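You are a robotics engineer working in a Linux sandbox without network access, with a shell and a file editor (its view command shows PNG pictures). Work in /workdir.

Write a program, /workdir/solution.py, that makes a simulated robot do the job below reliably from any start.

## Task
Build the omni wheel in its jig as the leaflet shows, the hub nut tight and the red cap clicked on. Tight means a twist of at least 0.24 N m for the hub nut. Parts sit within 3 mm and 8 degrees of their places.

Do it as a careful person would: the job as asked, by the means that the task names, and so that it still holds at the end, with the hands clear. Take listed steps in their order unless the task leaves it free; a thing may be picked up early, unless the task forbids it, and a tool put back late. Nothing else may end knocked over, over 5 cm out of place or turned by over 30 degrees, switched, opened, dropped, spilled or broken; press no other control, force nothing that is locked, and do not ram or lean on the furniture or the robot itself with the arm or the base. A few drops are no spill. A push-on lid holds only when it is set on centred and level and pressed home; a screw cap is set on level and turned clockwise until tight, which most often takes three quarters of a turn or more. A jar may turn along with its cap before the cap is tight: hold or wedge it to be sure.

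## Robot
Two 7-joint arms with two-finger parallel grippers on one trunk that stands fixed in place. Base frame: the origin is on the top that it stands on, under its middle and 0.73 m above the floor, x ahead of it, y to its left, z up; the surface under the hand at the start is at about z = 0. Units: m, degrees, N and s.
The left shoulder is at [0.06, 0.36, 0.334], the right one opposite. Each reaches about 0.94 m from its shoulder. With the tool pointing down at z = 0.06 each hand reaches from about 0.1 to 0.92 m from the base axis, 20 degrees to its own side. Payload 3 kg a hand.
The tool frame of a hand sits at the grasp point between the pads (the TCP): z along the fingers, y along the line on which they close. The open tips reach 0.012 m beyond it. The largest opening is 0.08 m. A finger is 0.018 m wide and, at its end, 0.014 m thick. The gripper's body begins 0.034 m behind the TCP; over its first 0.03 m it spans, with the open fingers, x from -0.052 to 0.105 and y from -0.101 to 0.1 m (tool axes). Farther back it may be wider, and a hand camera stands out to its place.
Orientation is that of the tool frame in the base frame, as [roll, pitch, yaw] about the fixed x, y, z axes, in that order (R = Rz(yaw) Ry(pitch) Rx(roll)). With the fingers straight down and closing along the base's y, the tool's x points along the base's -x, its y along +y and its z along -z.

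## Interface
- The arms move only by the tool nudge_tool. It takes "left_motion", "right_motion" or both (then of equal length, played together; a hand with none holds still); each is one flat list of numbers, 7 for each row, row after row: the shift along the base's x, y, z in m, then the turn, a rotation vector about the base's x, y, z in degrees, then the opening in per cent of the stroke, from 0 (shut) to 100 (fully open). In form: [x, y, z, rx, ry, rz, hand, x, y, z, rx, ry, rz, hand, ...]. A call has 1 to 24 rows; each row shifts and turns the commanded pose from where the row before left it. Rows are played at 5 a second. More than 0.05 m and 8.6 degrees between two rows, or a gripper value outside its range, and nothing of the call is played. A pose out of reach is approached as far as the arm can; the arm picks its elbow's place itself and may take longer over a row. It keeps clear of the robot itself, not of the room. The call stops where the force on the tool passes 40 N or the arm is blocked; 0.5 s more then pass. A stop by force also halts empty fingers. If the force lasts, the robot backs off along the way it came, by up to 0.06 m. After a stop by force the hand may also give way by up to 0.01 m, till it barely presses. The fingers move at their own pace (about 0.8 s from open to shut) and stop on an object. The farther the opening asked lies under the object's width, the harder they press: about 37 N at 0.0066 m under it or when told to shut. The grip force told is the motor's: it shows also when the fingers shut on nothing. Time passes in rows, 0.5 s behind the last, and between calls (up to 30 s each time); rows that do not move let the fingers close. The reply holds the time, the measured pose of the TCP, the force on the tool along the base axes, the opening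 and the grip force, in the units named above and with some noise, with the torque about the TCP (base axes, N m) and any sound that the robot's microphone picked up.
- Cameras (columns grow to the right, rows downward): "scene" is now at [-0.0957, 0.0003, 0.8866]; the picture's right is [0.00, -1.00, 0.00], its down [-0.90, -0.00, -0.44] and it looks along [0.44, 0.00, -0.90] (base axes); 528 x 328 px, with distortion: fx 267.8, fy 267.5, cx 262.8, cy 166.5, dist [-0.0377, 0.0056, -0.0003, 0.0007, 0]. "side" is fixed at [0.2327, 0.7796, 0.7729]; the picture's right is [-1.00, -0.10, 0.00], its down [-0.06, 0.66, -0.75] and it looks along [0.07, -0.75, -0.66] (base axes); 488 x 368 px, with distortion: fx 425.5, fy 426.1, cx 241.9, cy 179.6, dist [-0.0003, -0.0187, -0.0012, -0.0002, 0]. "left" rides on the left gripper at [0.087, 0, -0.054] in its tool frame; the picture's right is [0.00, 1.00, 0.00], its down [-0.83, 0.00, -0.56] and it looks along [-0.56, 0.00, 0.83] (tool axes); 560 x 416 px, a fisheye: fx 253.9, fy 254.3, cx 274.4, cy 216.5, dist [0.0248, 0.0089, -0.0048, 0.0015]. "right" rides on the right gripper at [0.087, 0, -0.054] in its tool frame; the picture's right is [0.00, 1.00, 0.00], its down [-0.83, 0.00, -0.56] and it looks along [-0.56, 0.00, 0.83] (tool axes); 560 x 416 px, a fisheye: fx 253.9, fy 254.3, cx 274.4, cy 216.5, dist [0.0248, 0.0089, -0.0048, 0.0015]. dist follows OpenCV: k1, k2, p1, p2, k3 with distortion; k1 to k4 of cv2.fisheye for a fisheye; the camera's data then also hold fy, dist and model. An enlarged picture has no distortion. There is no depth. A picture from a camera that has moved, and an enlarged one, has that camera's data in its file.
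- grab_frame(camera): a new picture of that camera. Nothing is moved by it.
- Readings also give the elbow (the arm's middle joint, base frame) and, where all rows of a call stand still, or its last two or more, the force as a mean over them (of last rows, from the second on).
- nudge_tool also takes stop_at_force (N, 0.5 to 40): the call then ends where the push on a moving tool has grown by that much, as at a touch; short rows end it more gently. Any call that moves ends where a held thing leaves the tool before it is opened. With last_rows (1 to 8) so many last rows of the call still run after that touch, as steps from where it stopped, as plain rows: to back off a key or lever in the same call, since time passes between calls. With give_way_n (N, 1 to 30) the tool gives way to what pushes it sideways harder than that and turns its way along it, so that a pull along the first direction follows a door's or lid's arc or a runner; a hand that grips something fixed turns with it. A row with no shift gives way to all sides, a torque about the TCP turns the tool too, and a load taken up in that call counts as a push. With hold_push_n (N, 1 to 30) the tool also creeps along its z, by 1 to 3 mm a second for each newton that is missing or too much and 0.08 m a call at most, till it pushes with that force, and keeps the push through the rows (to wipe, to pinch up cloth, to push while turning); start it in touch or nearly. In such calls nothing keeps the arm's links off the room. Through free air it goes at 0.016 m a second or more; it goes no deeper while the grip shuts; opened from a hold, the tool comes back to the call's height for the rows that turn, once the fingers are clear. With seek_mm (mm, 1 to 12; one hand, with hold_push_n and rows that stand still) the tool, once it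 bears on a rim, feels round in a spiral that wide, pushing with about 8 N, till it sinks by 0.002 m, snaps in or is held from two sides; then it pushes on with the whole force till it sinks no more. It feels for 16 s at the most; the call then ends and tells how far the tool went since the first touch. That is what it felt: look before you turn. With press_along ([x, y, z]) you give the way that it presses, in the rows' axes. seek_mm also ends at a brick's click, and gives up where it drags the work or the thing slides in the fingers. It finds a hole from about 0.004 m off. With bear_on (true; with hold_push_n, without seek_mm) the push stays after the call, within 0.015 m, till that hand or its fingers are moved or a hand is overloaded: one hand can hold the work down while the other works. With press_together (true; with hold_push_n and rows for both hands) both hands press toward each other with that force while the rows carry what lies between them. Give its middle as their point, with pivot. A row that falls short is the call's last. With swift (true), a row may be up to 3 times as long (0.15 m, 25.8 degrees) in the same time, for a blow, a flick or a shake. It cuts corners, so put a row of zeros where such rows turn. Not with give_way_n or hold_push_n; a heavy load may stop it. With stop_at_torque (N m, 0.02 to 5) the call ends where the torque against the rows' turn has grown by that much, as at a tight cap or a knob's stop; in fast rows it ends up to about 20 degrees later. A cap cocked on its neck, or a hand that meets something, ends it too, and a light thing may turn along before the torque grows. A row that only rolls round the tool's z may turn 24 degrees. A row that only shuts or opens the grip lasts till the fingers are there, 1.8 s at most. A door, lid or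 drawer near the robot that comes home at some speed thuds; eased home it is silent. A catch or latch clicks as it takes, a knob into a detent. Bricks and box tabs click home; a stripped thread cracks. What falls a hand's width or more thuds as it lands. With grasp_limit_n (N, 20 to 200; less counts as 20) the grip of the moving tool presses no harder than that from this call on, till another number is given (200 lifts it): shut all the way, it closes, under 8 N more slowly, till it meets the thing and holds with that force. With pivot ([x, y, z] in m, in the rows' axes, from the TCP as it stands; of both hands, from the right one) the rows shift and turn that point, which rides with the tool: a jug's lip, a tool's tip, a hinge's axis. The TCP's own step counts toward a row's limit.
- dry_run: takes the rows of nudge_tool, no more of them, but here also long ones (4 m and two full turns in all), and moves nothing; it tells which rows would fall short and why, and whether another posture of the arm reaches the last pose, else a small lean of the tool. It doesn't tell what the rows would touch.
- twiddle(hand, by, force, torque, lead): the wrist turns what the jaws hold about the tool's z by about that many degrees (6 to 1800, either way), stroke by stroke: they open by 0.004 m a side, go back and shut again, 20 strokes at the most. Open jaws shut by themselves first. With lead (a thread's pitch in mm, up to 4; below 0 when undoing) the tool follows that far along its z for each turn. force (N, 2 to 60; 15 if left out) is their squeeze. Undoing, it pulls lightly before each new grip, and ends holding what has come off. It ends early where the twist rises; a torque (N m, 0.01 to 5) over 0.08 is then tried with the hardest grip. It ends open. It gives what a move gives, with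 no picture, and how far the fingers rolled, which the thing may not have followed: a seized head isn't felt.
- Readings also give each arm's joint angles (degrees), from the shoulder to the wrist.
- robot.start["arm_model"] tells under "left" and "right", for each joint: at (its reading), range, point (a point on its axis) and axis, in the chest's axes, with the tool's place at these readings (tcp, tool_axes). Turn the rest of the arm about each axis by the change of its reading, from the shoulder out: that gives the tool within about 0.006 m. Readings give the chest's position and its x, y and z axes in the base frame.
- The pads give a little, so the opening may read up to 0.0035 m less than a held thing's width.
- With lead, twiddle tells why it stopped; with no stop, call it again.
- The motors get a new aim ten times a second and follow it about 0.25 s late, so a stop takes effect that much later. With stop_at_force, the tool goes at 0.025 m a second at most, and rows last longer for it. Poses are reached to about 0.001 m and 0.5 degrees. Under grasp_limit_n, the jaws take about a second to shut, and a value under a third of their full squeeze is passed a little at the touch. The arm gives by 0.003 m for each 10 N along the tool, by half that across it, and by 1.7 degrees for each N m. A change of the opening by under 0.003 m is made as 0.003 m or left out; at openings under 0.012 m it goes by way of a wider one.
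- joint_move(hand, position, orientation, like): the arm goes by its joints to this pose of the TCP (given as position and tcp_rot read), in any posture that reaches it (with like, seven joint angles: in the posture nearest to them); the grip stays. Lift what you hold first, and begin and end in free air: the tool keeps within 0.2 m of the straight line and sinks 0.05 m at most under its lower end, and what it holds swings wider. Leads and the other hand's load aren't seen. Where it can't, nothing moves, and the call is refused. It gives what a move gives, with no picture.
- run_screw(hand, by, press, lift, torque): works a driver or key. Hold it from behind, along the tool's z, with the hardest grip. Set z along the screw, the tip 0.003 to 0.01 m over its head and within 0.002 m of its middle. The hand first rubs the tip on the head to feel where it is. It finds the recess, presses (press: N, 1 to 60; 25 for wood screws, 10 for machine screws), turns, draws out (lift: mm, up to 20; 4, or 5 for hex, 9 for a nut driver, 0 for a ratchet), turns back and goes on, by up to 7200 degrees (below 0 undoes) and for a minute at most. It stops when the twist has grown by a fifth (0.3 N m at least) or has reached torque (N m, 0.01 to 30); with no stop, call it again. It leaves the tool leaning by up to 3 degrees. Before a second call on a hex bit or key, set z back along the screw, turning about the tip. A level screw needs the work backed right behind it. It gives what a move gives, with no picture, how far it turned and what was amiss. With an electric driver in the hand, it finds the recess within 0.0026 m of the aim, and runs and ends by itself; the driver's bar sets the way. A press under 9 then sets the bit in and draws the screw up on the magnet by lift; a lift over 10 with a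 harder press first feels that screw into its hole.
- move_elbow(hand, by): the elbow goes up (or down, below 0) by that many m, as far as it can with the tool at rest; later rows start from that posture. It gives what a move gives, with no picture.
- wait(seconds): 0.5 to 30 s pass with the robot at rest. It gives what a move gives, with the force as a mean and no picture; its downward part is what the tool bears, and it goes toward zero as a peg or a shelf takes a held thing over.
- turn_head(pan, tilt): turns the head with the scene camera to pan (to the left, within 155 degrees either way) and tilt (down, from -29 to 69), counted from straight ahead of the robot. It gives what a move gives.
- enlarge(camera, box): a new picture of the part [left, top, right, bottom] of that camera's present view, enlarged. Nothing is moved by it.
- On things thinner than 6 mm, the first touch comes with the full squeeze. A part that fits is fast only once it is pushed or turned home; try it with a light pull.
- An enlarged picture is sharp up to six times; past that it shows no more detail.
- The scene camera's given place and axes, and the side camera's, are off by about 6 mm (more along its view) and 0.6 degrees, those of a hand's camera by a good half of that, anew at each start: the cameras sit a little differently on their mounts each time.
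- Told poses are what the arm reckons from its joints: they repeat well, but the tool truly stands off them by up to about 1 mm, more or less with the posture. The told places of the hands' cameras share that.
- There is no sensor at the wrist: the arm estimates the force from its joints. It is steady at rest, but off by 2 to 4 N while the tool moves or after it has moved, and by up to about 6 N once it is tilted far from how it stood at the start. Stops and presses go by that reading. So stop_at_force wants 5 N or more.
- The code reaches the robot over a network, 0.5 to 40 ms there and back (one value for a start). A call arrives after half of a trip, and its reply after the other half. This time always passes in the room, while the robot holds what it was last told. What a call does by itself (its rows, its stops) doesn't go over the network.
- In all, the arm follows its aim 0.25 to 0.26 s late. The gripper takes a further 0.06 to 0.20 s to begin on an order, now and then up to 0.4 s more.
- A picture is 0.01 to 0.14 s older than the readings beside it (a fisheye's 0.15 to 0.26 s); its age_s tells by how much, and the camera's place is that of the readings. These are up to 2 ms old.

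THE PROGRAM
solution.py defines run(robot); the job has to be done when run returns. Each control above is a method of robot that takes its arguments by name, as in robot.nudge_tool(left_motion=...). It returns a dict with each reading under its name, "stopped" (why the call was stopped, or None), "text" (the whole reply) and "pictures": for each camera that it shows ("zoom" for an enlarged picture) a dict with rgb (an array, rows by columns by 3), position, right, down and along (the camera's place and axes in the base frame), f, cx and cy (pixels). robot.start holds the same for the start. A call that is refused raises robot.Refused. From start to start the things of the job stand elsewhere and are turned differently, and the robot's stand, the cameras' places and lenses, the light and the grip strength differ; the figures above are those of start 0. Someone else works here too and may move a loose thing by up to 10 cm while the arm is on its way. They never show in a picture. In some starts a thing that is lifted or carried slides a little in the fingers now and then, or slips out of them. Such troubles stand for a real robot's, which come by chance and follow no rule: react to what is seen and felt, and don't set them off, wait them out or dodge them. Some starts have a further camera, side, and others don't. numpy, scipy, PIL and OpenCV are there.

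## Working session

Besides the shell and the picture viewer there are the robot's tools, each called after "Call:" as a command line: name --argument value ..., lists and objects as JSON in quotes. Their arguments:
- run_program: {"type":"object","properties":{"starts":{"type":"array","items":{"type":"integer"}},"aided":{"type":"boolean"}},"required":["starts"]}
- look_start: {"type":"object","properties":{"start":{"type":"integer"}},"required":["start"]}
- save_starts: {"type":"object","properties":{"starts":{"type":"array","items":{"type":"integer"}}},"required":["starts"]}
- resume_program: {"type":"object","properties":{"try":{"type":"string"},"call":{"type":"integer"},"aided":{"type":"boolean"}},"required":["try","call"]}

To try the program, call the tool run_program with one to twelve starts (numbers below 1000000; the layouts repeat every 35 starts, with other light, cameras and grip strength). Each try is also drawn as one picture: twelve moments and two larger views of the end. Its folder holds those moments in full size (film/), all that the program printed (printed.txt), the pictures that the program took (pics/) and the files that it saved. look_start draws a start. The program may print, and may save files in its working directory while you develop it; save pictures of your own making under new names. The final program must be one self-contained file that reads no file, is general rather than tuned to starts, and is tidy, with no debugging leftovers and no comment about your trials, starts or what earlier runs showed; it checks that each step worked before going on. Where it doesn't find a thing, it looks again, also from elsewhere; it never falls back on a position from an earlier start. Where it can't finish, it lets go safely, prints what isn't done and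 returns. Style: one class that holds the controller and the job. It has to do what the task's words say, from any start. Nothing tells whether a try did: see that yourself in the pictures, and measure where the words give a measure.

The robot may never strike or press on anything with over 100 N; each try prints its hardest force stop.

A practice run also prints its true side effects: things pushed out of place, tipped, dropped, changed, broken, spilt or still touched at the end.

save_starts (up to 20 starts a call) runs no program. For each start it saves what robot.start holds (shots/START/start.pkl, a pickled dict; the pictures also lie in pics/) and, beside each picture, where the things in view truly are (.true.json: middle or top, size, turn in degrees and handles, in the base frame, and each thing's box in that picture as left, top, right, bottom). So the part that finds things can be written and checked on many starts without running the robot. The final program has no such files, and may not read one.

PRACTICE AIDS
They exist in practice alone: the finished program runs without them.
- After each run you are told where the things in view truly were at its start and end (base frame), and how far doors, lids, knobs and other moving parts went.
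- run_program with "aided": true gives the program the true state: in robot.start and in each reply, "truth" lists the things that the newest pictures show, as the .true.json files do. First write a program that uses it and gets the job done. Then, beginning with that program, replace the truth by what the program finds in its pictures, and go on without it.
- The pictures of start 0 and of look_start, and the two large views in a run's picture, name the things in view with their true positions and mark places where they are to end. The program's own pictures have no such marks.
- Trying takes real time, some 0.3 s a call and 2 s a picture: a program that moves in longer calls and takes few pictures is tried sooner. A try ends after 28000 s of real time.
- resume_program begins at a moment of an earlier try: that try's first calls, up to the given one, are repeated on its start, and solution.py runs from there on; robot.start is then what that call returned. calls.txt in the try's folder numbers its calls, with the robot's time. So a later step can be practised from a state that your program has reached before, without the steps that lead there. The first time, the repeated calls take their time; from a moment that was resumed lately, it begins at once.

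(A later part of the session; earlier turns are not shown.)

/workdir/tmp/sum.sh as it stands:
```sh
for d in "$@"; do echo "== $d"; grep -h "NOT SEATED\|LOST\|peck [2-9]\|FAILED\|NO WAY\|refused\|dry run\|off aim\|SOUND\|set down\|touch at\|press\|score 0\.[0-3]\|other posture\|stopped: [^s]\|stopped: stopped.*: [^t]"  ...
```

```bash
cd /workdir && bash tmp/sum.sh runs/019*
```

```text
== runs/019_start1
 227.9      other posture left [39.7 0.5 0 155.1 -0.1 24.5 39.3] [50 0.6 -10.2 155 -0.1 24.5 39.1]
 515.3 set down nut (280.0 -300.0 0.0 | 0.0 0.0 0.0) [44.5 48.5 27.7 93.8 -0.7 39.9 -86] 0.64
 551.8    touch at 8.89 [-0.2 -1.1 -0.9]
 725.6      stopped: the twist at the wrist rose to the torque asked for
 761.9    see cap (445.6 -289.7 0.0 | -0.0 -0.0 0.3) off [5.8 -1.6 0 -0 -0 0] score 0.35 cover 1.00
 801.5      SOUND heard: snap snap
 801.5    press -0.13 [-3.2 -4.3 20.7]
== runs/019_start11
 342.5 set down yellow carrier (300.0 400.0 0.0 | 0.0 0.0 0.0) [-35.6 13.8 11.4 147.8 14 62.1 10] 0.49
 551.1    peck 2 height 5.73 err [0.1 -0.1] [-1 -0.1 -0.2]
 555.3    peck 3 height 4.03 err [0.1 -0.7] [0 0.1 0.2]
 559.5    peck 4 height 0.07 err [0.2 -0.1] [-0.7 -1.8 0.4]
 588.0    touch at 9.08 [-1.3 0.3 0.7]
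 635.2      off aim (330.1 199.5 109.7 | 179.7 -0.2 136.2) (330.4 199.6 109.3 | -179.6 -0.1 -97.5) .6161]
 749.3      off aim (330.1 199.5 103.8 | 179.7 -0.2 136.2) (330.3 199.4 102.8 | -179.5 0.3 -96.8) .6161]
 771.8      stopped: the twist at the wrist rose to the torque asked for
 835.8 set down cap (480.0 -60.0 0.0 | 0.0 0.0 0.0) [6.9 24.1 25.7 143.9 1 -3.2 -32] 0.46
 869.8      SOUND heard: snap snap
 869.8    press -0.31 [-2.7 -6.5 20]
== runs/019_start15
 518.9      other posture left [53 -0.1 0.1 146.5 0.3 33.5 7.6] [40.4 -0.1 12.6 146.6 0.3 33.4 7.6]
 534.5    peck 2 height 4.91 err [0.6 0.1] [-1.3 -0.2 1.4]
 538.5    peck 3 height 5.03 err [0.7 -0.2] [-0.5 0.2 1.3]
 542.4    peck 4 height 4.92 err [0.7 0.5] [-0.7 -0.1 1]
 547.3    peck 5 height 3.33 err [-0.8 -0.7] [0.4 0.6 1.1]
 551.4    peck 6 height 2.59 err [0.4 -0.9] [-0.8 0.3 0.4]
 555.4    peck 7 height -0.76 err [-0.3 0.8] [-0.3 -2.2 2.2]
 582.9    touch at 8.47 [0.7 0.6 1.8]
 631.3      off aim (328.8 0.7 110.1 | -179.7 -0.2 179.5) (329.7 0.5 110.3 | -179.5 -0.3 -133.1) 601, 0.616]
 753.6      stopped: the twist at the wrist rose to the torque asked for
 857.9      SOUND heard: snap snap
 857.9    press -2.82 [-2.6 4.3 19.6]
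== runs/019_start19
  70.5      other posture right [49 -1.3 0 154.3 0 27 4.3] [36.7 -1.3 12.4 154.5 0.8 26.6 3.7]
  75.3      other posture right [49 -1.3 0 154.3 0 27 94.3] [34.2 -1.3 15 154.3 0.8 27 94]
 484.8 set down roller 5 (180.0 -60.0 12.0 | 0.0 0.0 0.0) [62.4 18.3 12.6 135.1 -12.3 47.2 -185] 1.76
 592.8    touch at 8.94 [0.9 -0.7 -0.1]
 641.4      off aim (329.1 -49.1 109.9 | 180.0 -0.0 150.4) (331.2 -49.1 110.8 | 179.9 0.3 -134.4) , 0.6149]
 757.5      stopped: the twist at the wrist rose to the torque asked for
 829.1      SOUND heard: snap snap
 829.1    press 0.29 [-6.5 -7.3 29.3]
== runs/019_start22
 137.8    peck 2 height 0.41 err [-0.1 0.1] [1.3 -0.9 0.2]
 562.6    peck 2 height -0.17 err [-0.4 0.2] [0 -0.4 0.5]
 589.8 set down nut (180.0 -160.0 0.0 | 0.0 0.0 0.0) [60.2 12.5 15.2 152.8 -28.1 70.8 -5] 1.10
 594.7      other posture right [17.7 1.3 6.1 144.5 4 87.2 -11.8] [-2.4 1.3 26.4 144.6 3.6 87.1 -11.3]
 635.9    touch at 9.00 [1.3 -0.2 1.3]
 685.3      off aim (329.9 -149.4 110.3 | -179.9 -0.1 149.4) (328.0 -149.0 110.9 | -179.8 0.5 -135.4) 0.6159]
 806.1      stopped: the twist at the wrist rose to the torque asked for
 865.5 set down cap (180.0 -140.0 0.0 | 0.0 0.0 0.0) [54.8 28.4 19.3 120.7 0.4 50 28] 0.60
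 874.3      stopped: (180.4 -140.0 31.3 | 180.0 -19.9 135.2) stopped in row 1 (left hand): the held thing left the tool; the commanded pose is now the measured one
 901.3      SOUND heard: snap snap
 901.3    press -0.16 [-2.4 4.9 21.5]
== runs/019_start24
 322.1    see yellow carrier (437.3 330.6 0.1 | -0.0 0.0 48.8) off [-2.7 4.9 0.1 -0 0 0.6] score 0.34 cover 1.00
 348.7    see yellow carrier (443.0 330.4 -0.1 | 0.0 0.0 48.0) off [1 0.6 -0.1 0 0 -0.2] score 0.31 cover 1.00
 385.4 FAILED the yellow carrier is nowhere to be seen
== runs/019_start3
 412.6      refused left [62.5 21.4 5.5 119.9 -0.2 30 -1.4] [63.9 41.7 10.8 101.3 0.8 18.8 -23] it found no way there; nothing moved
 413.9      refused left [64.6 34.6 10.3 102.4 2.6 24.7 -23.3] [63.9 41.7 10.8 101.3 0.8 18.8 -23] it found no way there; nothing moved
 414.7      refused left [64.5 34.6 10.3 102.6 2.7 24.4 -23.3] [63.9 41.7 10.8 101.3 0.8 18.8 -23] it found no way there; nothing moved
 415.5      refused left [64.5 34.7 10.3 102.3 2.7 24.6 -23.3] [63.9 41.7 10.8 101.3 0.8 18.8 -23] it found no way there; nothing moved
 416.4      refused left [64.5 34.7 10.3 102.3 2.7 24.5 -23.3] [63.9 41.7 10.8 101.3 0.8 18.8 -23] it found no way there; nothing moved
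 417.2      refused left [64.4 34.6 10.3 102.6 2.7 24.4 -23.3] [63.9 41.7 10.8 101.3 0.8 18.8 -23] it found no way there; nothing moved
 417.2      NO WAY left [64.4 34.6 10.3 102.6 2.7 24.4 -23.3] [63.9 41.7 10.8 101.3 0.8 18.8 -23]
 420.6      refused left [64.4 34.6 10.3 102.6 2.7 24.4 -23.3] [47.1 46.1 25.4 106 -27.8 3.2 -185] it found no way there; nothing moved
 422.3      refused left [41 32.7 34.1 106.6 -21 20.3 -143.4] [47.1 46.1 25.4 106 -27.8 3.2 -185] it found no way there; nothing moved
 426.9      refused left [27.4 29.5 23.9 101.8 -11.2 53.5 -119] [47.1 46.1 25.4 106 -27.8 3.2 -185] it found no way there; nothing moved
 428.1      refused left [38.9 37 29.2 106.1 -22.2 20.3 -169.1] [47.1 46.1 25.4 106 -27.8 3.2 -185] it found no way there; nothing moved
 429.3      refused left [41.4 39.7 32.3 108.2 -26.9 9.1 -185.3] [47.1 46.1 25.4 106 -27.8 3.2 -185] it found no way there; nothing moved
 430.8      refused left [41.4 40 32.3 107.9 -27 9.3 -185.4] [47.1 46.1 25.4 106 -27.8 3.2 -185] it found no way there; nothing moved
 430.8      NO WAY left [41.4 40 32.3 107.9 -27 9.3 -185.4] [47.1 46.1 25.4 106 -27.8 3.2 -185]
 430.8      refused left [41.4 40 32.3 107.9 -27 9.3 -185.4] [48.5 45.6 26.5 100.1 -26.4 21.2 -185] it found no way there; nothing moved
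 432.6      refused left [40.9 40.4 34.1 104.6 -28 18.6 -184.4] [48.5 45.6 26.5 100.1 -26.4 21.2 -185] it found no way there; nothing moved
 433.5      refused left [41.3 40.5 34.4 102.9 -27.4 23.1 -184.7] [48.5 45.6 26.5 100.1 -26.4 21.2 -185] it found no way there; nothing moved
 434.3      refused left [41.6 40.6 34.5 102 -27.1 25.2 -184.8] [48.5 45.6 26.5 100.1 -26.4 21.2 -185] it found no way there; nothing moved
 435.2      refused left [42.6 40.3 33.9 101.3 -27.4 27.5 -184.1] [48.5 45.6 26.5 100.1 -26.4 21.2 -185] it found no way there; nothing moved
 436.0      refused left [42.6 40.3 33.9 101.3 -27.5 27.4 -184.1] [48.5 45.6 26.5 100.1 -26.4 21.2 -185] it found no way there; nothing moved
 436.0      NO WAY left [42.6 40.3 33.9 101.3 -27.5 27.4 -184.1] [48.5 45.6 26.5 100.1 -26.4 21.2 -185]
 436.0      refused left [42.6 40.3 33.9 101.3 -27.5 27.4 -184.1] [58.2 49.2 20.8 83.4 -20.3 51 -188] it found no way there; nothing moved
 438.1      refused left [46 37.1 33.7 91.3 -21.6 48.8 -187.1] [58.2 49.2 20.8 83.4 -20.3 51 -188] it found no way there; nothing moved
 439.2      refused left [52.1 40.4 29.9 81.6 -20.8 63.4 -188] [58.2 49.2 20.8 83.4 -20.3 51 -188] it found no way there; nothing moved
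 440.0      refused left [52.1 40.3 29.8 81.6 -20.8 63.4 -188] [58.2 49.2 20.8 83.4 -20.3 51 -188] it found no way there; nothing moved
 440.9      refused left [52.4 41 29.7 80.5 -21 63.9 -188] [58.2 49.2 20.8 83.4 -20.3 51 -188] it found no way there; nothing moved
 441.8      refused left [54.2 44.2 26.4 83.5 -21.3 57.2 -187.6] [58.2 49.2 20.8 83.4 -20.3 51 -188] it found no way there; nothing moved
 441.8      NO WAY left [54.2 44.2 26.4 83.5 -21.3 57.2 -187.6] [58.2 49.2 20.8 83.4 -20.3 51 -188]
 445.5      refused left [54.2 44.2 26.4 83.5 -21.3 57.2 -187.6] [58.2 49.2 20.8 83.4 -20.3 51 -8] it found no way there; nothing moved
 446.3      refused left [54.6 44.2 25.9 83.3 -20.9 57.4 -97.8] [58.2 49.2 20.8 83.4 -20.3 51 -8] it found no way there; nothing moved
 448.2      refused left [54.9 44.1 25.5 83.3 -20.5 57.2 -53] [58.2 49.2 20.8 83.4 -20.3 51 -8] it found no way there; nothing moved
 450.0      refused left [53 40 28.5 81.8 -20.1 63 -8.1] [55.4 43.9 24.8 83.4 -20.3 57.1 -8] it found no way there; nothing moved
 450.0      refused left [53 40 28.5 81.8 -20.1 63 -8.1] [55.4 43.9 24.8 83.4 -20.3 57.1 -8] it found no way there; nothing moved
 450.0      refused left [53 40 28.5 81.8 -20.1 63 -8.1] [55.4 43.9 24.8 83.4 -20.3 57.1 -8] it found no way there; nothing moved
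 450.0      NO WAY left [53 40 28.5 81.8 -20.1 63 -8.1] [58.2 49.2 20.8 83.4 -20.3 51 -8]
 456.2      other posture left [48.5 49.2 20.2 107.2 -38.1 -15.8 -176] [50.7 49.2 16.3 104.9 -48.6 -16.5 -164.5]
 467.4      refused left [50.9 49.2 15.7 104.5 -50.7 -16.7 -161.9] [58.9 38.3 12.6 106.4 -46 30.9 -98.5] it found no way there; nothing moved
 575.8 set down nut (180.0 -160.0 0.0 | 0.0 0.0 0.0) [47 26.1 26.7 140.3 -0.3 -0.5 -35] 0.44
 609.2    touch at 8.45 [0.7 -1.6 1.5]
 655.5      off aim (330.4 -98.8 110.1 | 179.9 0.4 75.1) (330.1 -99.3 110.8 | 180.0 -0.5 -135.3) 0.6161]
 719.7      off aim (330.4 -98.8 107.4 | 179.9 0.4 75.1) (330.3 -99.5 108.6 | 179.5 -0.3 -135.2) 0.6161]
 796.0      stopped: the twist at the wrist rose to the torque asked for
 841.3    see cap (447.5 -393.0 0.1 | 0.0 0.0 -0.3) off [2.5 -3.1 0.1 0 0 0] score 0.26 cover 1.00
 856.4    see cap (447.8 -393.1 -0.1 | -0.0 -0.0 -0.3) off [2.9 -3.2 -0.1 -0 -0 -0] score 0.27 cover 1.00
 888.5 FAILED the cap is nowhere to be seen
== runs/019_start30
 199.1    see roller 3 (238.2 49.8 32.9 | -0.0 -0.0 179.7) off [0 0 0 0 0 0] score 0.00 cover 0.00
 209.1    see roller 3 (238.6 49.4 33.0 | -0.0 -0.2 179.7) off [0 0 0 0 0 0] score 0.00 cover 0.00
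 219.0    see roller 3 (238.2 49.9 33.1 | 0.0 0.1 179.2) off [0 0 0 0 0 0] score 0.00 cover 0.00
 220.4 set down roller 3 (340.0 360.0 12.0 | 0.0 0.0 0.0) [-32.2 15.7 39.4 147.5 153.4 -22.5 -149] 3.88
 251.8    see roller 3 (352.9 366.0 12.1 | -0.0 0.0 4.7) off [11.9 5.3 0.1 -0 0 4.3] score 0.14 cover 1.00
 301.7    see roller 2 (238.3 50.3 33.1 | -0.1 0.0 179.2) off [0 0 0 0 0 0] score 0.00 cover 0.00
 560.6    see roller 3 (201.7 408.7 12.0 | -0.0 0.0 52.9) off [0.6 -0 -0 -0 -0 2.2] score 0.12 cover 1.00
 577.0    see roller 3 (203.3 409.7 12.0 | -0.0 0.0 54.8) off [0.2 3.6 0 -0 -0 1.8] score 0.12 cover 1.00
 595.9 FAILED no hand reaches the part
== runs/019_start34
 107.0    peck 2 height 7.01 err [-0.1 0.5] [-1.9 0.1 -1.5]
 111.2    peck 3 height 7.71 err [0.6 -0.3] [-1.2 -1.2 -0.4]
 115.4    peck 4 height 7.38 err [0.3 1] [-0.8 0 -0.2]
 120.1    peck 5 height 0.05 err [-0.1 0.3] [-0.2 -0.9 -0.5]
 356.7      stopped: (244.9 354.2 75.5 | -179.8 -0.1 33.9) stopped in row 3 (right hand): the held thing left the tool; the commanded pose is now the measured one
 356.7 LOST yellow carrier (244.9 354.2 75.5 | -179.8 -0.1 33.9)
 517.2      refused right [-0.3 -45.2 0.2 125.1 0.2 99.8 -0.1] [50.2 1.4 5.4 168.1 -10.3 66.4 -2] it found no way there; nothing moved
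 518.8      refused right [39.9 -20.7 0.3 166.8 -33.1 89.1 20.8] [50.2 1.4 5.4 168.1 -10.3 66.4 -2] it found no way there; nothing moved
 520.2      refused right [54.9 -26.5 2.8 167.3 -7.6 94.6 -7] [50.2 1.4 5.4 168.1 -10.3 66.4 -2] it found no way there; nothing moved
 521.4      refused right [45.8 -21.3 -7.2 169.1 2.8 80.5 9.8] [50.2 1.4 5.4 168.1 -10.3 66.4 -2] it found no way there; nothing moved
 522.5      refused right [52.2 -14 4.6 168.9 -7.9 80.9 -5.5] [50.2 1.4 5.4 168.1 -10.3 66.4 -2] it found no way there; nothing moved
 525.8      refused right [36.6 -17.8 -0.8 159.5 -14.9 60.3 0.3] [50.2 1.4 5.4 168.1 -10.3 66.4 -2] it found no way there; nothing moved
 525.8      NO WAY right [36.6 -17.8 -0.8 159.5 -14.9 60.3 0.3] [50.2 1.4 5.4 168.1 -10.3 66.4 -2]
 534.1      refused left [0.1 -44.9 0 125 0 100.1 -0.1] [18.1 68.6 63 127.2 10.1 -21.7 97] it found no way there; nothing moved
 535.3      refused left [11.4 43 61.7 129.7 15.5 0.2 87.2] [18.1 68.6 63 127.2 10.1 -21.7 97] it found no way there; nothing moved
 536.5      refused left [15.6 58.7 67.5 130.4 14.3 -18.6 101.5] [18.1 68.6 63 127.2 10.1 -21.7 97] it found no way there; nothing moved
 537.4      refused left [15.7 58.8 67.4 130.1 14.2 -18.2 101.3] [18.1 68.6 63 127.2 10.1 -21.7 97] it found no way there; nothing moved
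 538.2      refused left [15.4 59.2 67.7 130.3 14.2 -18.4 101.4] [18.1 68.6 63 127.2 10.1 -21.7 97] it found no way there; nothing moved
 539.0      refused left [15.3 59.2 67.6 130 14.2 -18 101.3] [18.1 68.6 63 127.2 10.1 -21.7 97] it found no way there; nothing moved
 539.0      NO WAY left [15.3 59.2 67.6 130 14.2 -18 101.3] [18.1 68.6 63 127.2 10.1 -21.7 97]
 539.0 FAILED no hand reaches the part
== runs/019_start4
  83.5      dry run: left hand would fall short: row 3, 4 (row 3: the arm would meet the robot's body; short by 0.007 m and 0.0 degrees; no clear posture reaches the last
  97.2 set down hub (180.0 -20.0 0.0 | 0.0 0.0 0.0) [59.8 15.3 16.1 131.6 -12.7 68.7 -185] 1.01
 433.5      dry run: left hand would fall short: row 3, 4 (row 3: the arm would meet the robot's body; short by 0.015 m and 0.0 degrees; no clear posture reaches the last
 436.6      refused left [45.4 56.5 25.4 51.3 -14.7 48.3 -14.1] [60.1 68.7 32 50.8 -32.2 67.1 -17] it found no way there; nothing moved
 437.9      refused left [55.6 74.6 32.7 46.6 -7.5 42.8 -14.2] [60.1 68.7 32 50.8 -32.2 67.1 -17] it found no way there; nothing moved
 439.3      refused left [56.8 66 33.8 50.4 -19.8 59.1 -14.5] [60.1 68.7 32 50.8 -32.2 67.1 -17] it found no way there; nothing moved
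 440.2      refused left [59 64 31.3 50.8 -23.1 65.3 -16.5] [60.1 68.7 32 50.8 -32.2 67.1 -17] it found no way there; nothing moved
 441.2      refused left [59.5 60.6 31.9 47.8 -21.8 71.3 -16.8] [60.1 68.7 32 50.8 -32.2 67.1 -17] it found no way there; nothing moved
 442.2      refused left [59.7 62.3 35.4 44.9 -28.3 76.4 -17] [60.1 68.7 32 50.8 -32.2 67.1 -17] it found no way there; nothing moved
 442.2      NO WAY left [59.7 62.3 35.4 44.9 -28.3 76.4 -17] [60.1 68.7 32 50.8 -32.2 67.1 -17]
 496.5      refused left [-0.2 -45 0.2 125.1 0 99.9 -0.1] [64.1 53.6 13.9 79 -0.8 30.8 -32] it found no way there; nothing moved
 498.1      refused left [46.8 27.9 11.9 88.7 -1.4 51.2 -23.4] [64.1 53.6 13.9 79 -0.8 30.8 -32] it found no way there; nothing moved
 499.4      refused left [50.3 29.5 0.4 92.4 -21.7 40.9 -29] [64.1 53.6 13.9 79 -0.8 30.8 -32] it found no way there; nothing moved
 500.8      refused left [53.1 38.8 7.2 84.6 7.2 60 -16.3] [64.1 53.6 13.9 79 -0.8 30.8 -32] it found no way there; nothing moved
 502.3      refused left [65.4 43.9 -3.5 73.6 35.8 67.3 -36.5] [64.1 53.6 13.9 79 -0.8 30.8 -32] it found no way there; nothing moved
 504.6      refused left [50.2 28.1 -0.9 92.2 5.4 48.5 -13.7] [64.1 53.6 13.9 79 -0.8 30.8 -32] it found no way there; nothing moved
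 504.6      NO WAY left [50.2 28.1 -0.9 92.2 5.4 48.5 -13.7] [64.1 53.6 13.9 79 -0.8 30.8 -32]
 529.5      refused right [-62.9 12.4 8.6 156.3 -151.1 -27.6 -158.3] [-36.9 4.1 7.2 158.7 -113.2 -7 -119.2] it found no way there; nothing moved
 529.5      refused right [-62.9 12.4 8.6 156.3 -151.1 -27.6 -158.3] [-33.4 1 4.4 160.1 -106.9 -5.9 -125.3] it found no way there; nothing moved
 529.5      refused right [-62.9 12.4 8.6 156.3 -151.1 -27.6 -158.3] [-36.7 1.9 6.9 158 -113.3 -4.1 -119.2] it found no way there; nothing moved
 647.2    touch at 8.80 [-1.8 -2.2 3.7]
 695.4      off aim (278.6 -149.6 109.6 | -180.0 -0.0 165.1) (279.6 -149.7 109.8 | -179.8 0.3 -141.4) .616]
 809.4      stopped: the twist at the wrist rose to the torque asked for
 852.2    see cap (412.4 -376.2 0.1 | -0.0 0.0 0.6) off [-7.1 7 0.1 -0 0 -0] score 0.21 cover 1.00
 867.5    see cap (412.8 -376.1 0.0 | -0.0 -0.0 0.6) off [-6.6 7.2 0 -0 -0 -0] score 0.25 cover 1.00
 899.1 FAILED the cap is nowhere to be seen
== runs/019_start6
 507.4    peck 2 height -0.24 err [-0.7 -0] [0.9 -1.2 0.9]
 534.6 set down nut (180.0 -160.0 0.0 | 0.0 0.0 0.0) [60.2 12.5 15.2 152.8 -28.1 70.8 -5] 1.03
 575.7    touch at 8.59 [1.1 -0.3 1.8]
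 622.6      off aim (329.0 -98.9 110.1 | 179.7 -0.3 105.7) (331.2 -99.7 110.0 | -179.8 0.9 -135.7) 599, 0.617]
 738.7      stopped: the twist at the wrist rose to the torque asked for
 805.5      SOUND heard: snap snap
 805.5    press -0.44 [-3.3 -3.4 23.9]
== runs/019_start8
 277.1      other posture left [60.7 2 1 143.8 -0 34.1 62.2] [48.9 2 12.9 143.9 -0.4 34 62.3]
 298.4      refused right [0 -44.9 0 124.9 0 100.1 0] [83.4 11.8 8.7 131.9 -3 36.5 -20] it found no way there; nothing moved
 298.4      refused right [55.6 -7 5.8 129.3 -2.4 58 -13] [83.4 11.8 8.7 131.9 -3 36.5 -20] it found no way there; nothing moved
 301.0      refused right [79 14.7 -4.4 138.2 12.9 43.4 0.6] [88.5 23 3.3 131.5 -3 25.6 -20] it found no way there; nothing moved
 302.0      refused right [82.7 14.8 0.4 135.1 4.1 38.2 -8.9] [88.5 23 3.3 131.5 -3 25.6 -20] it found no way there; nothing moved
 302.0      refused right [82.7 14.8 0.4 135.1 4.1 38.2 -8.9] [83.4 11.8 8.7 131.9 -3 36.5 -20] it found no way there; nothing moved
 303.1      refused right [84.2 10.1 3.3 133.1 0.3 41 -14.1] [87.1 18.1 4.8 132.1 -3 29.9 -20] it found no way there; nothing moved
 303.1      NO WAY right [84.2 10.1 3.3 133.1 0.3 41 -14.1] [88.5 23 3.3 131.5 -3 25.6 -20]
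 303.1      refused right [84.2 10.1 3.3 133.1 0.3 41 -14.1] [88.5 23 3.3 131.5 -3 25.6 70] it found no way there; nothing moved
 303.1      refused right [84.2 10.1 3.3 133.1 0.3 41 -14.1] [87.1 18.1 4.8 132.1 -3 29.9 70] it found no way there; nothing moved
 303.1      refused right [84.2 10.1 3.3 133.1 0.3 41 -14.1] [87.1 11.2 2.7 132 -0.5 38.9 27.4] it found no way there; nothing moved
 303.1      refused right [84.2 10.1 3.3 133.1 0.3 41 -14.1] [83.4 11.8 8.7 131.9 -3 36.5 70] it found no way there; nothing moved
 303.1      refused right [84.2 10.1 3.3 133.1 0.3 41 -14.1] [87.1 18.1 4.8 132.1 -3 29.9 70] it found no way there; nothing moved
 303.1      refused right [84.2 10.1 3.3 133.1 0.3 41 -14.1] [87.1 11.2 2.7 132 -0.5 38.9 27.4] it found no way there; nothing moved
 303.1      NO WAY right [84.2 10.1 3.3 133.1 0.3 41 -14.1] [88.5 23 3.3 131.5 -3 25.6 70]
 305.5      refused right [84.2 10.1 3.3 133.1 0.3 41 -14.1] [87.1 18.1 4.8 132.1 -3 29.9 -110] it found no way there; nothing moved
 305.5      refused right [86.1 14.1 3.6 132.6 -0.8 35.4 -62.4] [87.1 18.1 4.8 132.1 -3 29.9 -110] it found no way there; nothing moved
 305.5      refused right [86.1 14.1 3.6 132.6 -0.8 35.4 -62.4] [83.4 11.8 8.7 131.9 -3 36.5 -110] it found no way there; nothing moved
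 305.5      refused right [86.1 14.1 3.6 132.6 -0.8 35.4 -62.4] [87.1 18.1 4.8 132.1 -3 29.9 -110] it found no way there; nothing moved
 305.5      refused right [86.1 14.1 3.6 132.6 -0.8 35.4 -62.4] [89.2 11.5 1.7 131.9 -0.3 37.7 -87.3] it found no way there; nothing moved
 306.8      refused right [82.9 18.8 3.7 132.3 13.7 44.3 -66.1] [88.5 23 3.3 131.5 -3 25.6 -110] it found no way there; nothing moved
 306.8      NO WAY right [82.9 18.8 3.7 132.3 13.7 44.3 -66.1] [88.5 23 3.3 131.5 -3 25.6 -110]
 310.1      refused right [82.9 18.8 3.7 132.3 13.7 44.3 -66.1] [105.7 22.3 -16.8 134.6 15.2 24.8 97] it found no way there; nothing moved
 311.9      refused right [102.1 9.3 -14.9 134.6 8.3 40.6 61.3] [105.7 22.3 -16.8 134.6 15.2 24.8 97] it found no way there; nothing moved
 313.6      refused right [105.9 16.9 -17.8 135.2 10.6 29.3 100.2] [105.7 22.3 -16.8 134.6 15.2 24.8 97] it found no way there; nothing moved
 314.4      refused right [105.9 16.9 -17.8 135.2 10.6 29.3 100.1] [105.7 22.3 -16.8 134.6 15.2 24.8 97] it found no way there; nothing moved
 315.3      refused right [106.8 9.8 -19.4 135.2 5.7 35.7 103.6] [105.7 22.3 -16.8 134.6 15.2 24.8 97] it found no way there; nothing moved
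 316.1      refused right [106.8 10.3 -19.3 134.6 5.9 36 103.7] [105.7 22.3 -16.8 134.6 15.2 24.8 97] it found no way there; nothing moved
 316.1      NO WAY right [106.8 10.3 -19.3 134.6 5.9 36 103.7] [105.7 22.3 -16.8 134.6 15.2 24.8 97]
 331.3 set down yellow carrier (180.0 120.0 0.0 | 0.0 0.0 0.0) [56.1 31 15.4 115.1 0.8 53 25] 0.52
 467.9      refused left [63.6 8.9 2.8 141.7 -1.4 29 -67.4] [57.3 40.6 20 105 1.6 20.8 -44] it found no way there; nothing moved
 468.9      refused left [58.9 26.2 15.8 114.3 3.6 29.3 -50.6] [57.3 40.6 20 105 1.6 20.8 -44] it found no way there; nothing moved
 469.8      refused left [57.7 30.1 18.4 109.7 2.7 28.4 -46.8] [57.3 40.6 20 105 1.6 20.8 -44] it found no way there; nothing moved
 470.7      refused left [54.3 32.4 22.6 107.6 0.1 27.7 -43.6] [57.3 40.6 20 105 1.6 20.8 -44] it found no way there; nothing moved
 470.7      refused left [54.3 32.4 22.6 107.6 0.1 27.7 -43.6] [56.6 33.4 20.8 106 3.7 26.8 -44] it found no way there; nothing moved
 471.6      refused left [52.6 26.6 24.6 106.8 1.6 34.1 -43.4] [57.3 40.6 20 105 1.6 20.8 -44] it found no way there; nothing moved
 471.6      NO WAY left [52.6 26.6 24.6 106.8 1.6 34.1 -43.4] [57.3 40.6 20 105 1.6 20.8 -44]
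 567.3    touch at 9.16 [0.7 -0.4 1.1]
 737.5      stopped: the twist at the wrist rose to the torque asked for
 788.5      refused right [-4.1 14.9 -38.7 151.9 -149.5 -18.7 3.7] [15.5 6.9 -25.8 154.5 -99.7 -2.7 5.3] it found no way there; nothing moved
 788.5      refused right [-4.1 14.9 -38.7 151.9 -149.5 -18.7 3.7] [10.7 4.7 -28.1 155.9 -103.2 -4.4 -3.6] it found no way there; nothing moved
 788.5      refused right [-4.1 14.9 -38.7 151.9 -149.5 -18.7 3.7] [6.3 1.2 -21.4 160.4 -104.1 5.7 2] it found no way there; nothing moved
 805.4      SOUND heard: snap snap
 805.4    press -0.18 [-5.7 -4.5 26.5]
```

```bash
cd /workdir && cat src/c_vision.py src/d_arm.py
```

```text
# ------------------------------------------------------------------ pictures

def told_camera(data):
    axes = Rotation.from_matrix(np.stack([data[k] for k in ("right", "down", "along")], 1))
    return frame(data["position"], axes.as_matrix())


def make_view(lens, camera):
    """A camera at a pose; the lens is the data that comes with its pictures."""
    return Record(lens=lens, camera=camera, size=np.array(lens["rgb"].shape[1::-1]))


def make_picture(lens, camera):
    picture = make_view(lens, camera)
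    picture.smooth = cv2.GaussianBlur(lens["rgb"].astype(np.float32), (0, 0), 0.9)
    grain = np.linalg.norm(picture.smooth[::3, 2:] - picture.smooth[::3, :-2], axis=2)
    picture.grain = max(float(np.median(grain[grain > 0])) / 2, 0.3) if grain.any() else 0.3
    return picture


def project(view, points):
    local = carry(inverse(view.camera), points)
    x, y, z = local[..., 0], local[..., 1], local[..., 2]
    model, k = view.lens.get("model"), view.lens.get("dist")
    if model == "fisheye":
        r = np.hypot(x, y) + 1e-12
        t = np.arctan2(r, z)
        scale = t * (1 + t**2 * (k[0] + t**2 * (k[1] + t**2 * (k[2] + t**2 * k[3])))) / r
        x, y, seen = x * scale, y * scale, t < 1.08
    else:
        seen = z > 0.3 * np.hypot(x, y)
        x, y = x / np.where(seen, z, 1), y / np.where(seen, z, 1)
        if model == "radial":
            r2 = x * x + y * y
            scale = 1 + r2 * (k[0] + r2 * (k[1] + r2 * k[4]))
            x, y = (x * scale + 2 * k[2] * x * y + k[3] * (r2 + 2 * x * x),
                    y * scale + 2 * k[3] * x * y + k[2] * (r2 + 2 * y * y))
    f = view.lens["f"]
    pixels = np.stack([f * x + view.lens["cx"], view.lens.get("fy", f) * y + view.lens["cy"]], -1)
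    return np.where(seen[..., None], pixels, -1e4)


def shows(view, pixels, border=3):
    return ((pixels > border) & (pixels < view.size - 1 - border)).all(-1)


def sample(picture, pixels):
    """The colours at a two-dimensional array of pixels."""
    return cv2.remap(picture.smooth, pixels.astype(np.float32), None, cv2.INTER_CUBIC,
                     borderMode=cv2.BORDER_REPLICATE)


def edges_in(picture, shape, place, others=()):
    """The shape's visible edges in the picture: their pixels and normals, how they move with a
    twist of the shape, and the share of them that the other things leave to be seen."""
    eye = picture.camera[:3, 3]
    local, along = outline(shape, carry(inverse(place), eye))
    points = carry(place, local)
    pixels = project(picture, points)
    keep = shows(picture, pixels)
    for other, its_place in others:
        keep &= ~hidden_by(other, carry(inverse(its_place), points), carry(inverse(its_place), eye))
    local, along, points, pixels = local[keep], along[keep], points[keep], pixels[keep]
    flow = np.stack([project(picture, points + 1e-5 * axis) - pixels for axis in place[:3, :3].T], -1) / 1e-5
    tangent = unit(np.einsum("nij,nj->ni", flow, along))
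    normal = np.stack([-tangent[:, 1], tangent[:, 0]], 1)
    shift = np.einsum("ni,nij->nj", normal, flow)
    return pixels, normal, np.hstack([shift, np.cross(local, shift)]), keep.sum() / max(len(keep), 1)


def colour_steps(picture, pixels, normal, reach):
    """The colour steps along each normal: offsets, and strengths from 0 (no step) to 1."""
    offsets = np.arange(-reach - 1.5, reach + 1.6, 0.5)
    tangent = np.stack([normal[:, 1], -normal[:, 0]], 1)
    across = pixels[:, None] + offsets[:, None] * normal[:, None]
    profile = sum(sample(picture, across + k * tangent[:, None]) for k in (-3, -1.5, 0, 1.5, 3)) / 5
    slope = np.linalg.norm(profile[:, 2:] - profile[:, :-2], axis=-1)
    before, here, after = slope[:, :-2], slope[:, 1:-1], slope[:, 2:]
    peak = (here > before) & (here >= after) & shows(picture, across[:, 2:-2])
    fine = np.where(peak, 0.25 * (after - before) / np.maximum(2 * here - before - after, 1e-6), 0)
    return offsets[2:-2] + fine, peak * here**2 / (here**2 + (3 * picture.grain) ** 2)


def search(picture, shape, place, span, others):
    """The best pose on a grid of twists within the span, from coarse to fine."""
    pixels, normal, jacobian, _ = edges_in(picture, shape, place, others)
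    free = np.flatnonzero(span)
    if len(pixels) < 10 or not len(free):
        return place
    sway = np.sqrt((jacobian[:, free] ** 2).mean(0)) * span[free]
    pitch = max(1.0, (np.prod(2 * np.maximum(sway, 1)) / 12000) ** (1 / len(free)))
    counts = np.ceil(sway / pitch).astype(int)
    grid = np.stack(np.meshgrid(*[np.linspace(-s, s, 2 * n + 1) for s, n in zip(span[free], counts)]), -1)
    grid = grid.reshape(-1, len(free))
    moves = (grid @ jacobian[:, free].T).astype(np.float32)
    _, strength = colour_steps(picture, pixels, normal, np.ceil(np.abs(moves).max()) + 1)
    width = 2 * max(0.8, 0.7 * pitch)
    table = strength.copy()
    for k in range(1, min(int(3 * width) + 1, table.shape[1])):
        fade = np.exp(-0.5 * (k / width) ** 2)
        table[:, k:] = np.maximum(table[:, k:], fade * strength[:, :-k])
        table[:, :-k] = np.maximum(table[:, :-k], fade * strength[:, k:])
    columns = np.rint(2 * moves).astype(int) + table.shape[1] // 2
    twist = np.zeros(6)
    twist[free] = grid[table[np.arange(len(pixels)), columns].sum(1).argmax()]
    place = twisted(place, twist)
    return search(picture, shape, place, span * 0.4, others) if pitch > 2 else place


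def fit(picture, shape, prior, span, sigma=None, others=()):
    """Searches the span round the prior pose, then refines by robust least squares; sigma tells
    how far the pose may leave the prior. The score is the share of the visible edges that the
    picture bears out."""
    place = search(picture, shape, prior, span, others)
    firmness = 1 / np.maximum(span if sigma is None else sigma, 1e-6) ** 2
    for widths in ((2.5, 2.0, 1.5), (1.3, 1.0, 0.8, 0.8)):
        pixels, normal, jacobian, cover = edges_in(picture, shape, place, others)
        if len(pixels) < 10:
            return Record(pose=prior, information=np.zeros((6, 6)), score=0.0, cover=0.0)
        offsets, strength = colour_steps(picture, pixels, normal, 3 * np.ceil(widths[0]))
        twist, rows = np.zeros(6), np.arange(len(pixels))
        for width in widths:
            weight = strength * np.exp(-0.5 * ((offsets - (jacobian @ twist)[:, None]) / width) ** 2)
            best = weight.argmax(1)
            weighted = jacobian.T * weight[rows, best] / 4
            information = weighted @ jacobian
            twist = np.linalg.solve(information + np.diag(firmness),
                                    weighted @ offsets[rows, best] + firmness * twist_between(place, prior))
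        place = twisted(place, twist)
    return Record(pose=place, information=information, score=weight[rows, best].mean(), cover=cover)


def colour_at(picture, shape, place):
    """The name of the colour that the picture shows within the shape."""
    inner = shape.middle + (shape.points - shape.middle) * (0.7, 0.7, 1)
    red, green, blue = np.log(np.median(sample(picture, project(picture, carry(place, inner))[None])[0], 0).clip(0) + 4)
    hues = {"grey": (0, 0.05), "blue": (-0.45, 0.5), "yellow": (0.1, -0.6), "red": (0.9, 0)}
    return min(hues, key=lambda name: np.hypot(hues[name][0] - red + green, hues[name][1] - blue + green))


def make_plan(pictures, low, high, pitch):
    """One picture of the table between two corners, as if taken straight down from the same place.
    Its maps tell for eight directions how clearly an edge runs that way."""
    eye = pictures[0].camera[:3, 3]
    x, y = np.meshgrid(np.arange(low[0], high[0], pitch), np.arange(high[1], low[1], -pitch))
    ground = np.stack([x, y, 0 * x], -1)
    total, weights = np.zeros(ground.shape, np.float32), np.zeros(x.shape, np.float32)
    for picture in pictures:
        pixels = project(picture, ground).astype(np.float32)
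        weight = np.clip(np.minimum(pixels, picture.size - 1 - pixels).min(-1), 0, 20).astype(np.float32)
        total += weight[..., None] * cv2.remap(picture.lens["rgb"], pixels, None, cv2.INTER_LINEAR)
        weights += weight
    lens = {"rgb": total / np.maximum(weights, 1e-6)[..., None], "f": eye[2] / pitch,
            "cx": (eye[0] - low[0]) / pitch, "cy": (high[1] - eye[1]) / pitch}
    plan = make_picture(lens, frame(eye, spin(0, 180)))
    plan.grain = float(np.median([picture.grain for picture in pictures]))
    plan.open = cv2.erode((weights > 0).astype(np.uint8), np.ones((9, 9), np.uint8))
    gx, gy = (cv2.Sobel(plan.smooth, cv2.CV_32F, *order, scale=0.125) for order in ((1, 0), (0, 1)))
    xx, yy, xy = (cv2.GaussianBlur((a * b).sum(2), (0, 0), 1.0) for a, b in ((gx, gx), (gy, gy), (gx, gy)))
    scale = plan.open / (xx + yy + (2 * plan.grain) ** 2)
    plan.maps = [(255 * np.clip(((yy - xx) * np.cos(a) + 2 * xy * np.sin(a)) * scale, 0, 1) ** 2).astype(np.uint8)
                 for a in np.arange(8) * np.pi / 4]
    return plan


def rule_out(plan, points):
    """Marks what the hull of these points hides as no place to look for things."""
    points = points[points[:, 2] < 0.85 * plan.camera[2, 3]]
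    pixels = project(plan, points)
    pixels = pixels[pixels[:, 0] > -1e4]
    if len(pixels) > 2:
        cv2.fillConvexPoly(plan.open, cv2.convexHull(pixels.astype(np.int32)), 0)


def hunt(plan, shape, rest, low, high, count):
    """The likeliest poses of a shape in a plan view, between two corners; rest is its pose
    before it is turned about z and shifted."""
    eye, pitch = plan.camera[:3, 3], plan.camera[2, 3] / plan.lens["f"]
    slack = np.clip(shape.radius / 20, 1.6 * pitch, 8 * MM)
    brush = cv2.getStructuringElement(cv2.MORPH_ELLIPSE, (2 * int(round(slack / pitch)) + 1,) * 2)
    maps = [cv2.dilate(m, brush).astype(np.int16) for m in plan.maps]
    maps = [maps[k] - maps[k - 4] // 2 for k in range(8)]
    sweep = np.linalg.norm((shape.points @ rest[:3, :3].T)[:, :2], axis=1).max()
    period = shape.period if abs(rest[2, 2]) > 0.99 else 360
    yaws = np.linspace(0, period, int(period * DEG * sweep / (2 * slack)) + 1, endpoint=False)
    xs, ys = (np.arange(a, b, 1.5 * slack) for a, b in zip(low, high))
    fewest = 0.4 * min(160, len(shape.edges))
    scores = np.zeros((len(yaws), len(ys), len(xs)), np.float32)
    blocks = [np.array_split(np.arange(len(v)), int(np.ptp(v) / (0.35 * eye[2])) + 1) for v in (ys, xs)]
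    for (k, yaw), rows, columns in itertools.product(enumerate(yaws), *blocks):
        turned, middle = pose(yaw=yaw) @ rest, np.array([xs[columns].mean(), ys[rows].mean(), 0])
        own_eye = carry(inverse(turned), eye - middle)
        if shape.front is not None and shape.front @ unit(own_eye) < 0.05:
            continue
        points, along = outline(shape, own_eye, 160)
        points, along = carry(turned, points), along @ turned[:3, :3].T
        run = project(plan, middle + points + MM * along) - project(plan, middle + points)
        ways = np.rint(np.arctan2(-run[:, 1], run[:, 0]) * 8 / np.pi).astype(int) % 8
        zoom = plan.lens["f"] / np.maximum(eye[2] - points[:, 2:], 0.05)
        u = np.rint(plan.lens["cx"] + zoom * (xs[columns] + points[:, :1] - eye[0])).astype(int)
        v = np.rint(plan.lens["cy"] - zoom * (ys[rows] + points[:, 1:2] - eye[1])).astype(int)
        u, v = np.clip(u, 0, plan.size[0] - 1), np.clip(v, 0, plan.size[1] - 1)
        total = sum(maps[way][np.ix_(b, a)].astype(np.float32) for way, a, b in zip(ways, u, v))
        scores[k, rows[0]:rows[-1] + 1, columns[0]:columns[-1] + 1] = total / max(len(ways), fewest) / 255
    spots = project(plan, np.stack(np.broadcast_arrays(xs, ys[:, None], rest[2, 3] + shape.middle[2]), -1))
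    best = scores.max(0) * cv2.remap(plan.open, spots.astype(np.float32), None, cv2.INTER_NEAREST)
    span, found = np.array([2 * slack, 2 * slack, 0, 0, 0, 2 * slack / sweep * (period > 0)]), []
    while len(found) < count and best.max() > 0.1:
        row, column = np.unravel_index(best.argmax(), best.shape)
        place = pose(xs[column], ys[row], 0, yaws[scores[:, row, column].argmax()])
        seen = fit(plan, joined([(shape, rest)], period), place, span)
        found.append(Record(pose=seen.pose @ rest, score=(seen.score * seen.cover + best[row, column]) / 2))
        best[np.hypot(xs - xs[column], ys[:, None] - ys[row]) < min(shape.radius, 0.03)] = 0
    return sorted(found, key=lambda seen: -seen.score)


def box_round(view, points, margin):
    """The part of a camera's view that shows these points with a margin, or None."""
    corners = np.array(list(itertools.product((-margin, margin), repeat=3)))
    pixels = project(view, (points[:, None] + corners).reshape(-1, 3))
    pixels = pixels[pixels[:, 0] > -1e4]
    if not len(pixels):
        return None
    low, high = np.clip(pixels.min(0), 0, view.size), np.clip(pixels.max(0), 0, view.size)
    return np.r_[low, high].astype(int) if (high - low).min() > 12 else None


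def tiles_of(box, count):
    """Overlapping boxes that cover a box, count of them along each side."""
    size = (box[2:] - box[:2]) / count
    for corner in itertools.product(range(count), repeat=2):
        low = box[:2] + size * corner
        yield np.r_[np.maximum(low - 0.06 * size, box[:2]), np.minimum(low + 1.06 * size, box[2:])].astype(int)


def solve_mount(sightings, guess):
    """How a hand's camera is twisted on its mount and where the jig lies on the table, from
    sightings of the jig: the camera's told pose, the jig's pose in it, and the information."""
    weights = [np.linalg.cholesky(np.linalg.inv(np.linalg.inv(information + np.eye(6))
                                                + np.diag(spread(0.2, 0.2, 0.2, 0.05, 0.05, 0.05) ** 2))).T
               for _, _, information in sightings]

    def errors(p):
        jig = pose(p[6], p[7], 0, p[8])
        return np.concatenate([p[:6] / spread(4, 4, 4, 0.4, 0.4, 0.4)] + [
            weight @ twist_between(twisted(camera, p[:6]) @ seen, jig)
            for weight, (camera, seen, _) in zip(weights, sightings)])

    p = least_squares(errors, np.r_[np.zeros(6), guess[:2, 3], yaw_of(guess)], x_scale="jac", loss="soft_l1").x
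    print("   chi", np.abs(errors(p)[6:]).reshape(-1, 6).max(1).round(1), file=open("log.txt", "a"))  #DBG
    return p[:6], pose(p[6], p[7], 0, p[8])
# ------------------------------------------------------------------ the arms

MIRROR = {"left": np.array([1, -1, 1.0]), "right": np.ones(3)}
SHOULDER = np.array([0.06, -0.36, 0.334])
UPPER_ARM = np.array([0.0825, 0, 0.316])
FOREARM = np.array([-0.0825, 0, 0.384])
WRIST = np.array([-0.088, 0, 0.207])
LOWEST = np.array([-164, -99, -164, 6, -164, -33, -209.0])
HIGHEST = np.array([164, 99, 164, 174, 164, 179, 119.0])
PARKED = np.array([0, -45, 0, 125, 0, 100, 0.0])
DOWN = pose(pitch=180)

# Balls that fill each link, as x, y, z and radius from the joint before it.
UPPER_BALLS = np.array([(0, -0.07, 0, 0.06), (0, 0, 0, 0.06), (0, 0.07, 0, 0.06),
                        (0, 0, 0.07, 0.058), (0, 0, 0.14, 0.058), (0, 0, 0.21, 0.058)])
FOREARM_BALLS = np.array([(0, -0.055, 0, 0.058), (0, 0, 0, 0.058), (0, 0.055, 0, 0.058),
                          (-0.0825, 0, 0.08, 0.058), (-0.0825, 0, 0.14, 0.058), (-0.0825, 0, 0.2, 0.06),
                          (-0.0825, 0, 0.27, 0.065), (-0.0825, 0, 0.33, 0.065)])
WRIST_BALLS = np.array([(0, -0.07, 0, 0.05), (0, 0, 0, 0.052), (0, 0.07, 0, 0.05),
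                        (-0.088, 0, -0.035, 0.046), (-0.088, 0, 0.02, 0.048), (-0.088, 0, 0.075, 0.048)])
RADII = np.concatenate([UPPER_BALLS, FOREARM_BALLS, WRIST_BALLS])[:, 3]
UPPER, OUTER, FAR = slice(0, 6), slice(6, None), slice(13, None)


def forward(hand, joints):
    """The tool's poses and the centres of the arm's balls for postures."""
    q, mirror = np.moveaxis(np.asarray(joints, float), -1, 0), MIRROR[hand]
    lifted = spin(2, q[0]) @ spin(1, q[1])
    upper = lifted @ spin(2, q[2])
    fore = upper @ spin(1, q[3])
    last = fore @ spin(2, q[4]) @ spin(1, q[5])
    elbow = SHOULDER + upper @ UPPER_ARM
    wrist = elbow + fore @ FOREARM
    tool = np.zeros(q[0].shape + (4, 4))
    tool[..., :3, :3] = last @ spin(2, q[6]) * mirror * mirror[:, None]
    tool[..., :3, 3], tool[..., 3, 3] = (wrist + last @ WRIST) * mirror, 1
    balls = [origin[..., None, :] + local[:, :3] @ np.swapaxes(axes, -1, -2) for origin, axes, local in
             ((SHOULDER, lifted, UPPER_BALLS), (elbow, fore, FOREARM_BALLS), (wrist, last, WRIST_BALLS))]
    return tool, np.concatenate(balls, -2) * mirror


def solve_arm(hand, tool, q7):
    """The four postures that reach a pose for each angle of the last joint (NaN where there is none)."""
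    mirror = MIRROR[hand]
    last = tool[:3, :3] * mirror * mirror[:, None] @ spin(2, -q7)
    reach = tool[:3, 3] * mirror - last @ WRIST - SHOULDER
    a, b = np.linalg.norm(UPPER_ARM), np.linalg.norm(FOREARM)
    bend = np.arctan2(UPPER_ARM[0], UPPER_ARM[2]) - np.arctan2(FOREARM[0], FOREARM[2])
    found = []
    with np.errstate(invalid="ignore"):
        q4 = np.degrees(np.arccos(((reach**2).sum(1) - a * a - b * b) / (2 * a * b)) + bend)
        in_fore, in_last = UPPER_ARM @ spin(1, q4) + FOREARM, np.einsum("nji,nj->ni", last, reach)
        for flip in (1, -1):
            x = flip * np.sqrt(in_fore[:, 0] ** 2 - in_last[:, 1] ** 2)
            q5 = np.degrees(np.arctan2(-in_last[:, 1] / in_fore[:, 0], x / in_fore[:, 0]))
            q6 = (np.degrees(np.arctan2(x, in_fore[:, 2]) - np.arctan2(in_last[:, 0], in_last[:, 2])) + 90) % 360 - 90
            upper = last @ spin(1, -q6) @ spin(2, -q5) @ spin(1, -q4)
            for lean in (1, -1):
                q1 = np.degrees(np.arctan2(lean * upper[:, 1, 2], lean * upper[:, 0, 2]))
                q2 = lean * np.degrees(np.arccos(upper[:, 2, 2]))
                q3 = np.degrees(np.arctan2(lean * upper[:, 2, 1], -lean * upper[:, 2, 0]))
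                found.append(np.stack([q1, q2, q3, q4, q5, q6, q7], 1))
    return np.array(found)


def postures(hand, tool):
    """The postures within the joints' ranges that reach a pose, among them those with the elbow upright."""
    pitch = 3.0
    q7 = np.arange(LOWEST[6], HIGHEST[6], pitch)
    swept = solve_arm(hand, tool, q7)
    aside = np.sin(swept[::2, :, 1] * DEG) * np.sin(swept[::2, :, 2] * DEG)
    flip, k = np.nonzero(aside[:, :-1] * aside[:, 1:] < 0)
    upright = solve_arm(hand, tool, q7[k] + pitch * aside[flip, k] / (aside[flip, k] - aside[flip, k + 1]))
    found = np.concatenate([swept, upright], 1).reshape(-1, 7)
    return found[((found > LOWEST) & (found < HIGHEST)).all(1)]


def hand_balls():
    """Balls that fill the hand and its camera, in the tool's frame."""
    palm = [(0, y, z, r) for z, r, half in ((-54, 21, 80), (-78, 26, 74)) for y in np.linspace(-half, half, 9)]
    box = [(-40, y, z, 13) for y in (-11, 11) for z in (-55, -72)]
    camera = [(x, y, z, 11) for x, z in ((80, -46), (95, -56), (93, -76), (76, -66)) for y in (-6, 6)]
    strut = [(60, 0, -88, 12), (40, 0, -105, 14)]
    return np.array(palm + box + camera + strut) * MM


def finger_balls(gap):
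    finger = ((-3, 7, 5, 7), (3, 7, 5, 7), (0, 8, -5, 9), (0, 12, -16, 11), (0, 15, -27, 12))
    return np.array([(x, side * (gap / 2 / MM + y), z, r) for side in (1, -1) for x, y, z, r in finger]) * MM


def from_segment(points, a, b):
    a, b = np.array(a), np.array(b)
    share = np.clip((points - a) @ (b - a) / ((b - a) @ (b - a)), 0, 1)
    return np.linalg.norm(points - a - share[..., None] * (b - a), axis=-1)


def from_trunk(points):
    """The distance from the robot's fixed parts: the arms' feet and columns, and the mast."""
    x, y, z = points[..., 0], np.abs(points[..., 1]), points[..., 2]
    return np.min([outside(np.hypot(x - np.clip(x, -0.05, 0.063), y - 0.354) - 0.1, z - 0.15),
                   outside(np.hypot(x - 0.06, y - 0.36) - 0.069, z - 0.334),
                   outside(np.hypot(x, y) - 0.052, z - 0.06),
                   outside(np.abs(x + 0.02) - 0.09, y - 0.03, np.abs(z - 0.1) - 0.025),
                   from_segment(points, (0, 0, 0.1), (-0.1, 0, 0.9)) - 0.022], 0)


def between_balls(centres, radii, other_centres, other_radii):
    gaps = np.linalg.norm(centres[..., :, None, :] - other_centres[..., None, :, :], axis=-1)
    return (gaps - radii[:, None] - other_radii).min((-1, -2))


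def awkwardness(joints):
    """How poor postures are: near a joint's end, the elbow swung aside, or the wrist turned over."""
    room = np.minimum(joints - LOWEST, HIGHEST - joints)
    return ((np.maximum(0, 1 - room / [25, 15, 25, 9, 12, 12, 25]) ** 2).sum(-1) * 6
            + (joints[..., 2] / 50) ** 2 + np.abs(joints[..., 4]) / 60 + (joints[..., 0] / 110) ** 4)
```

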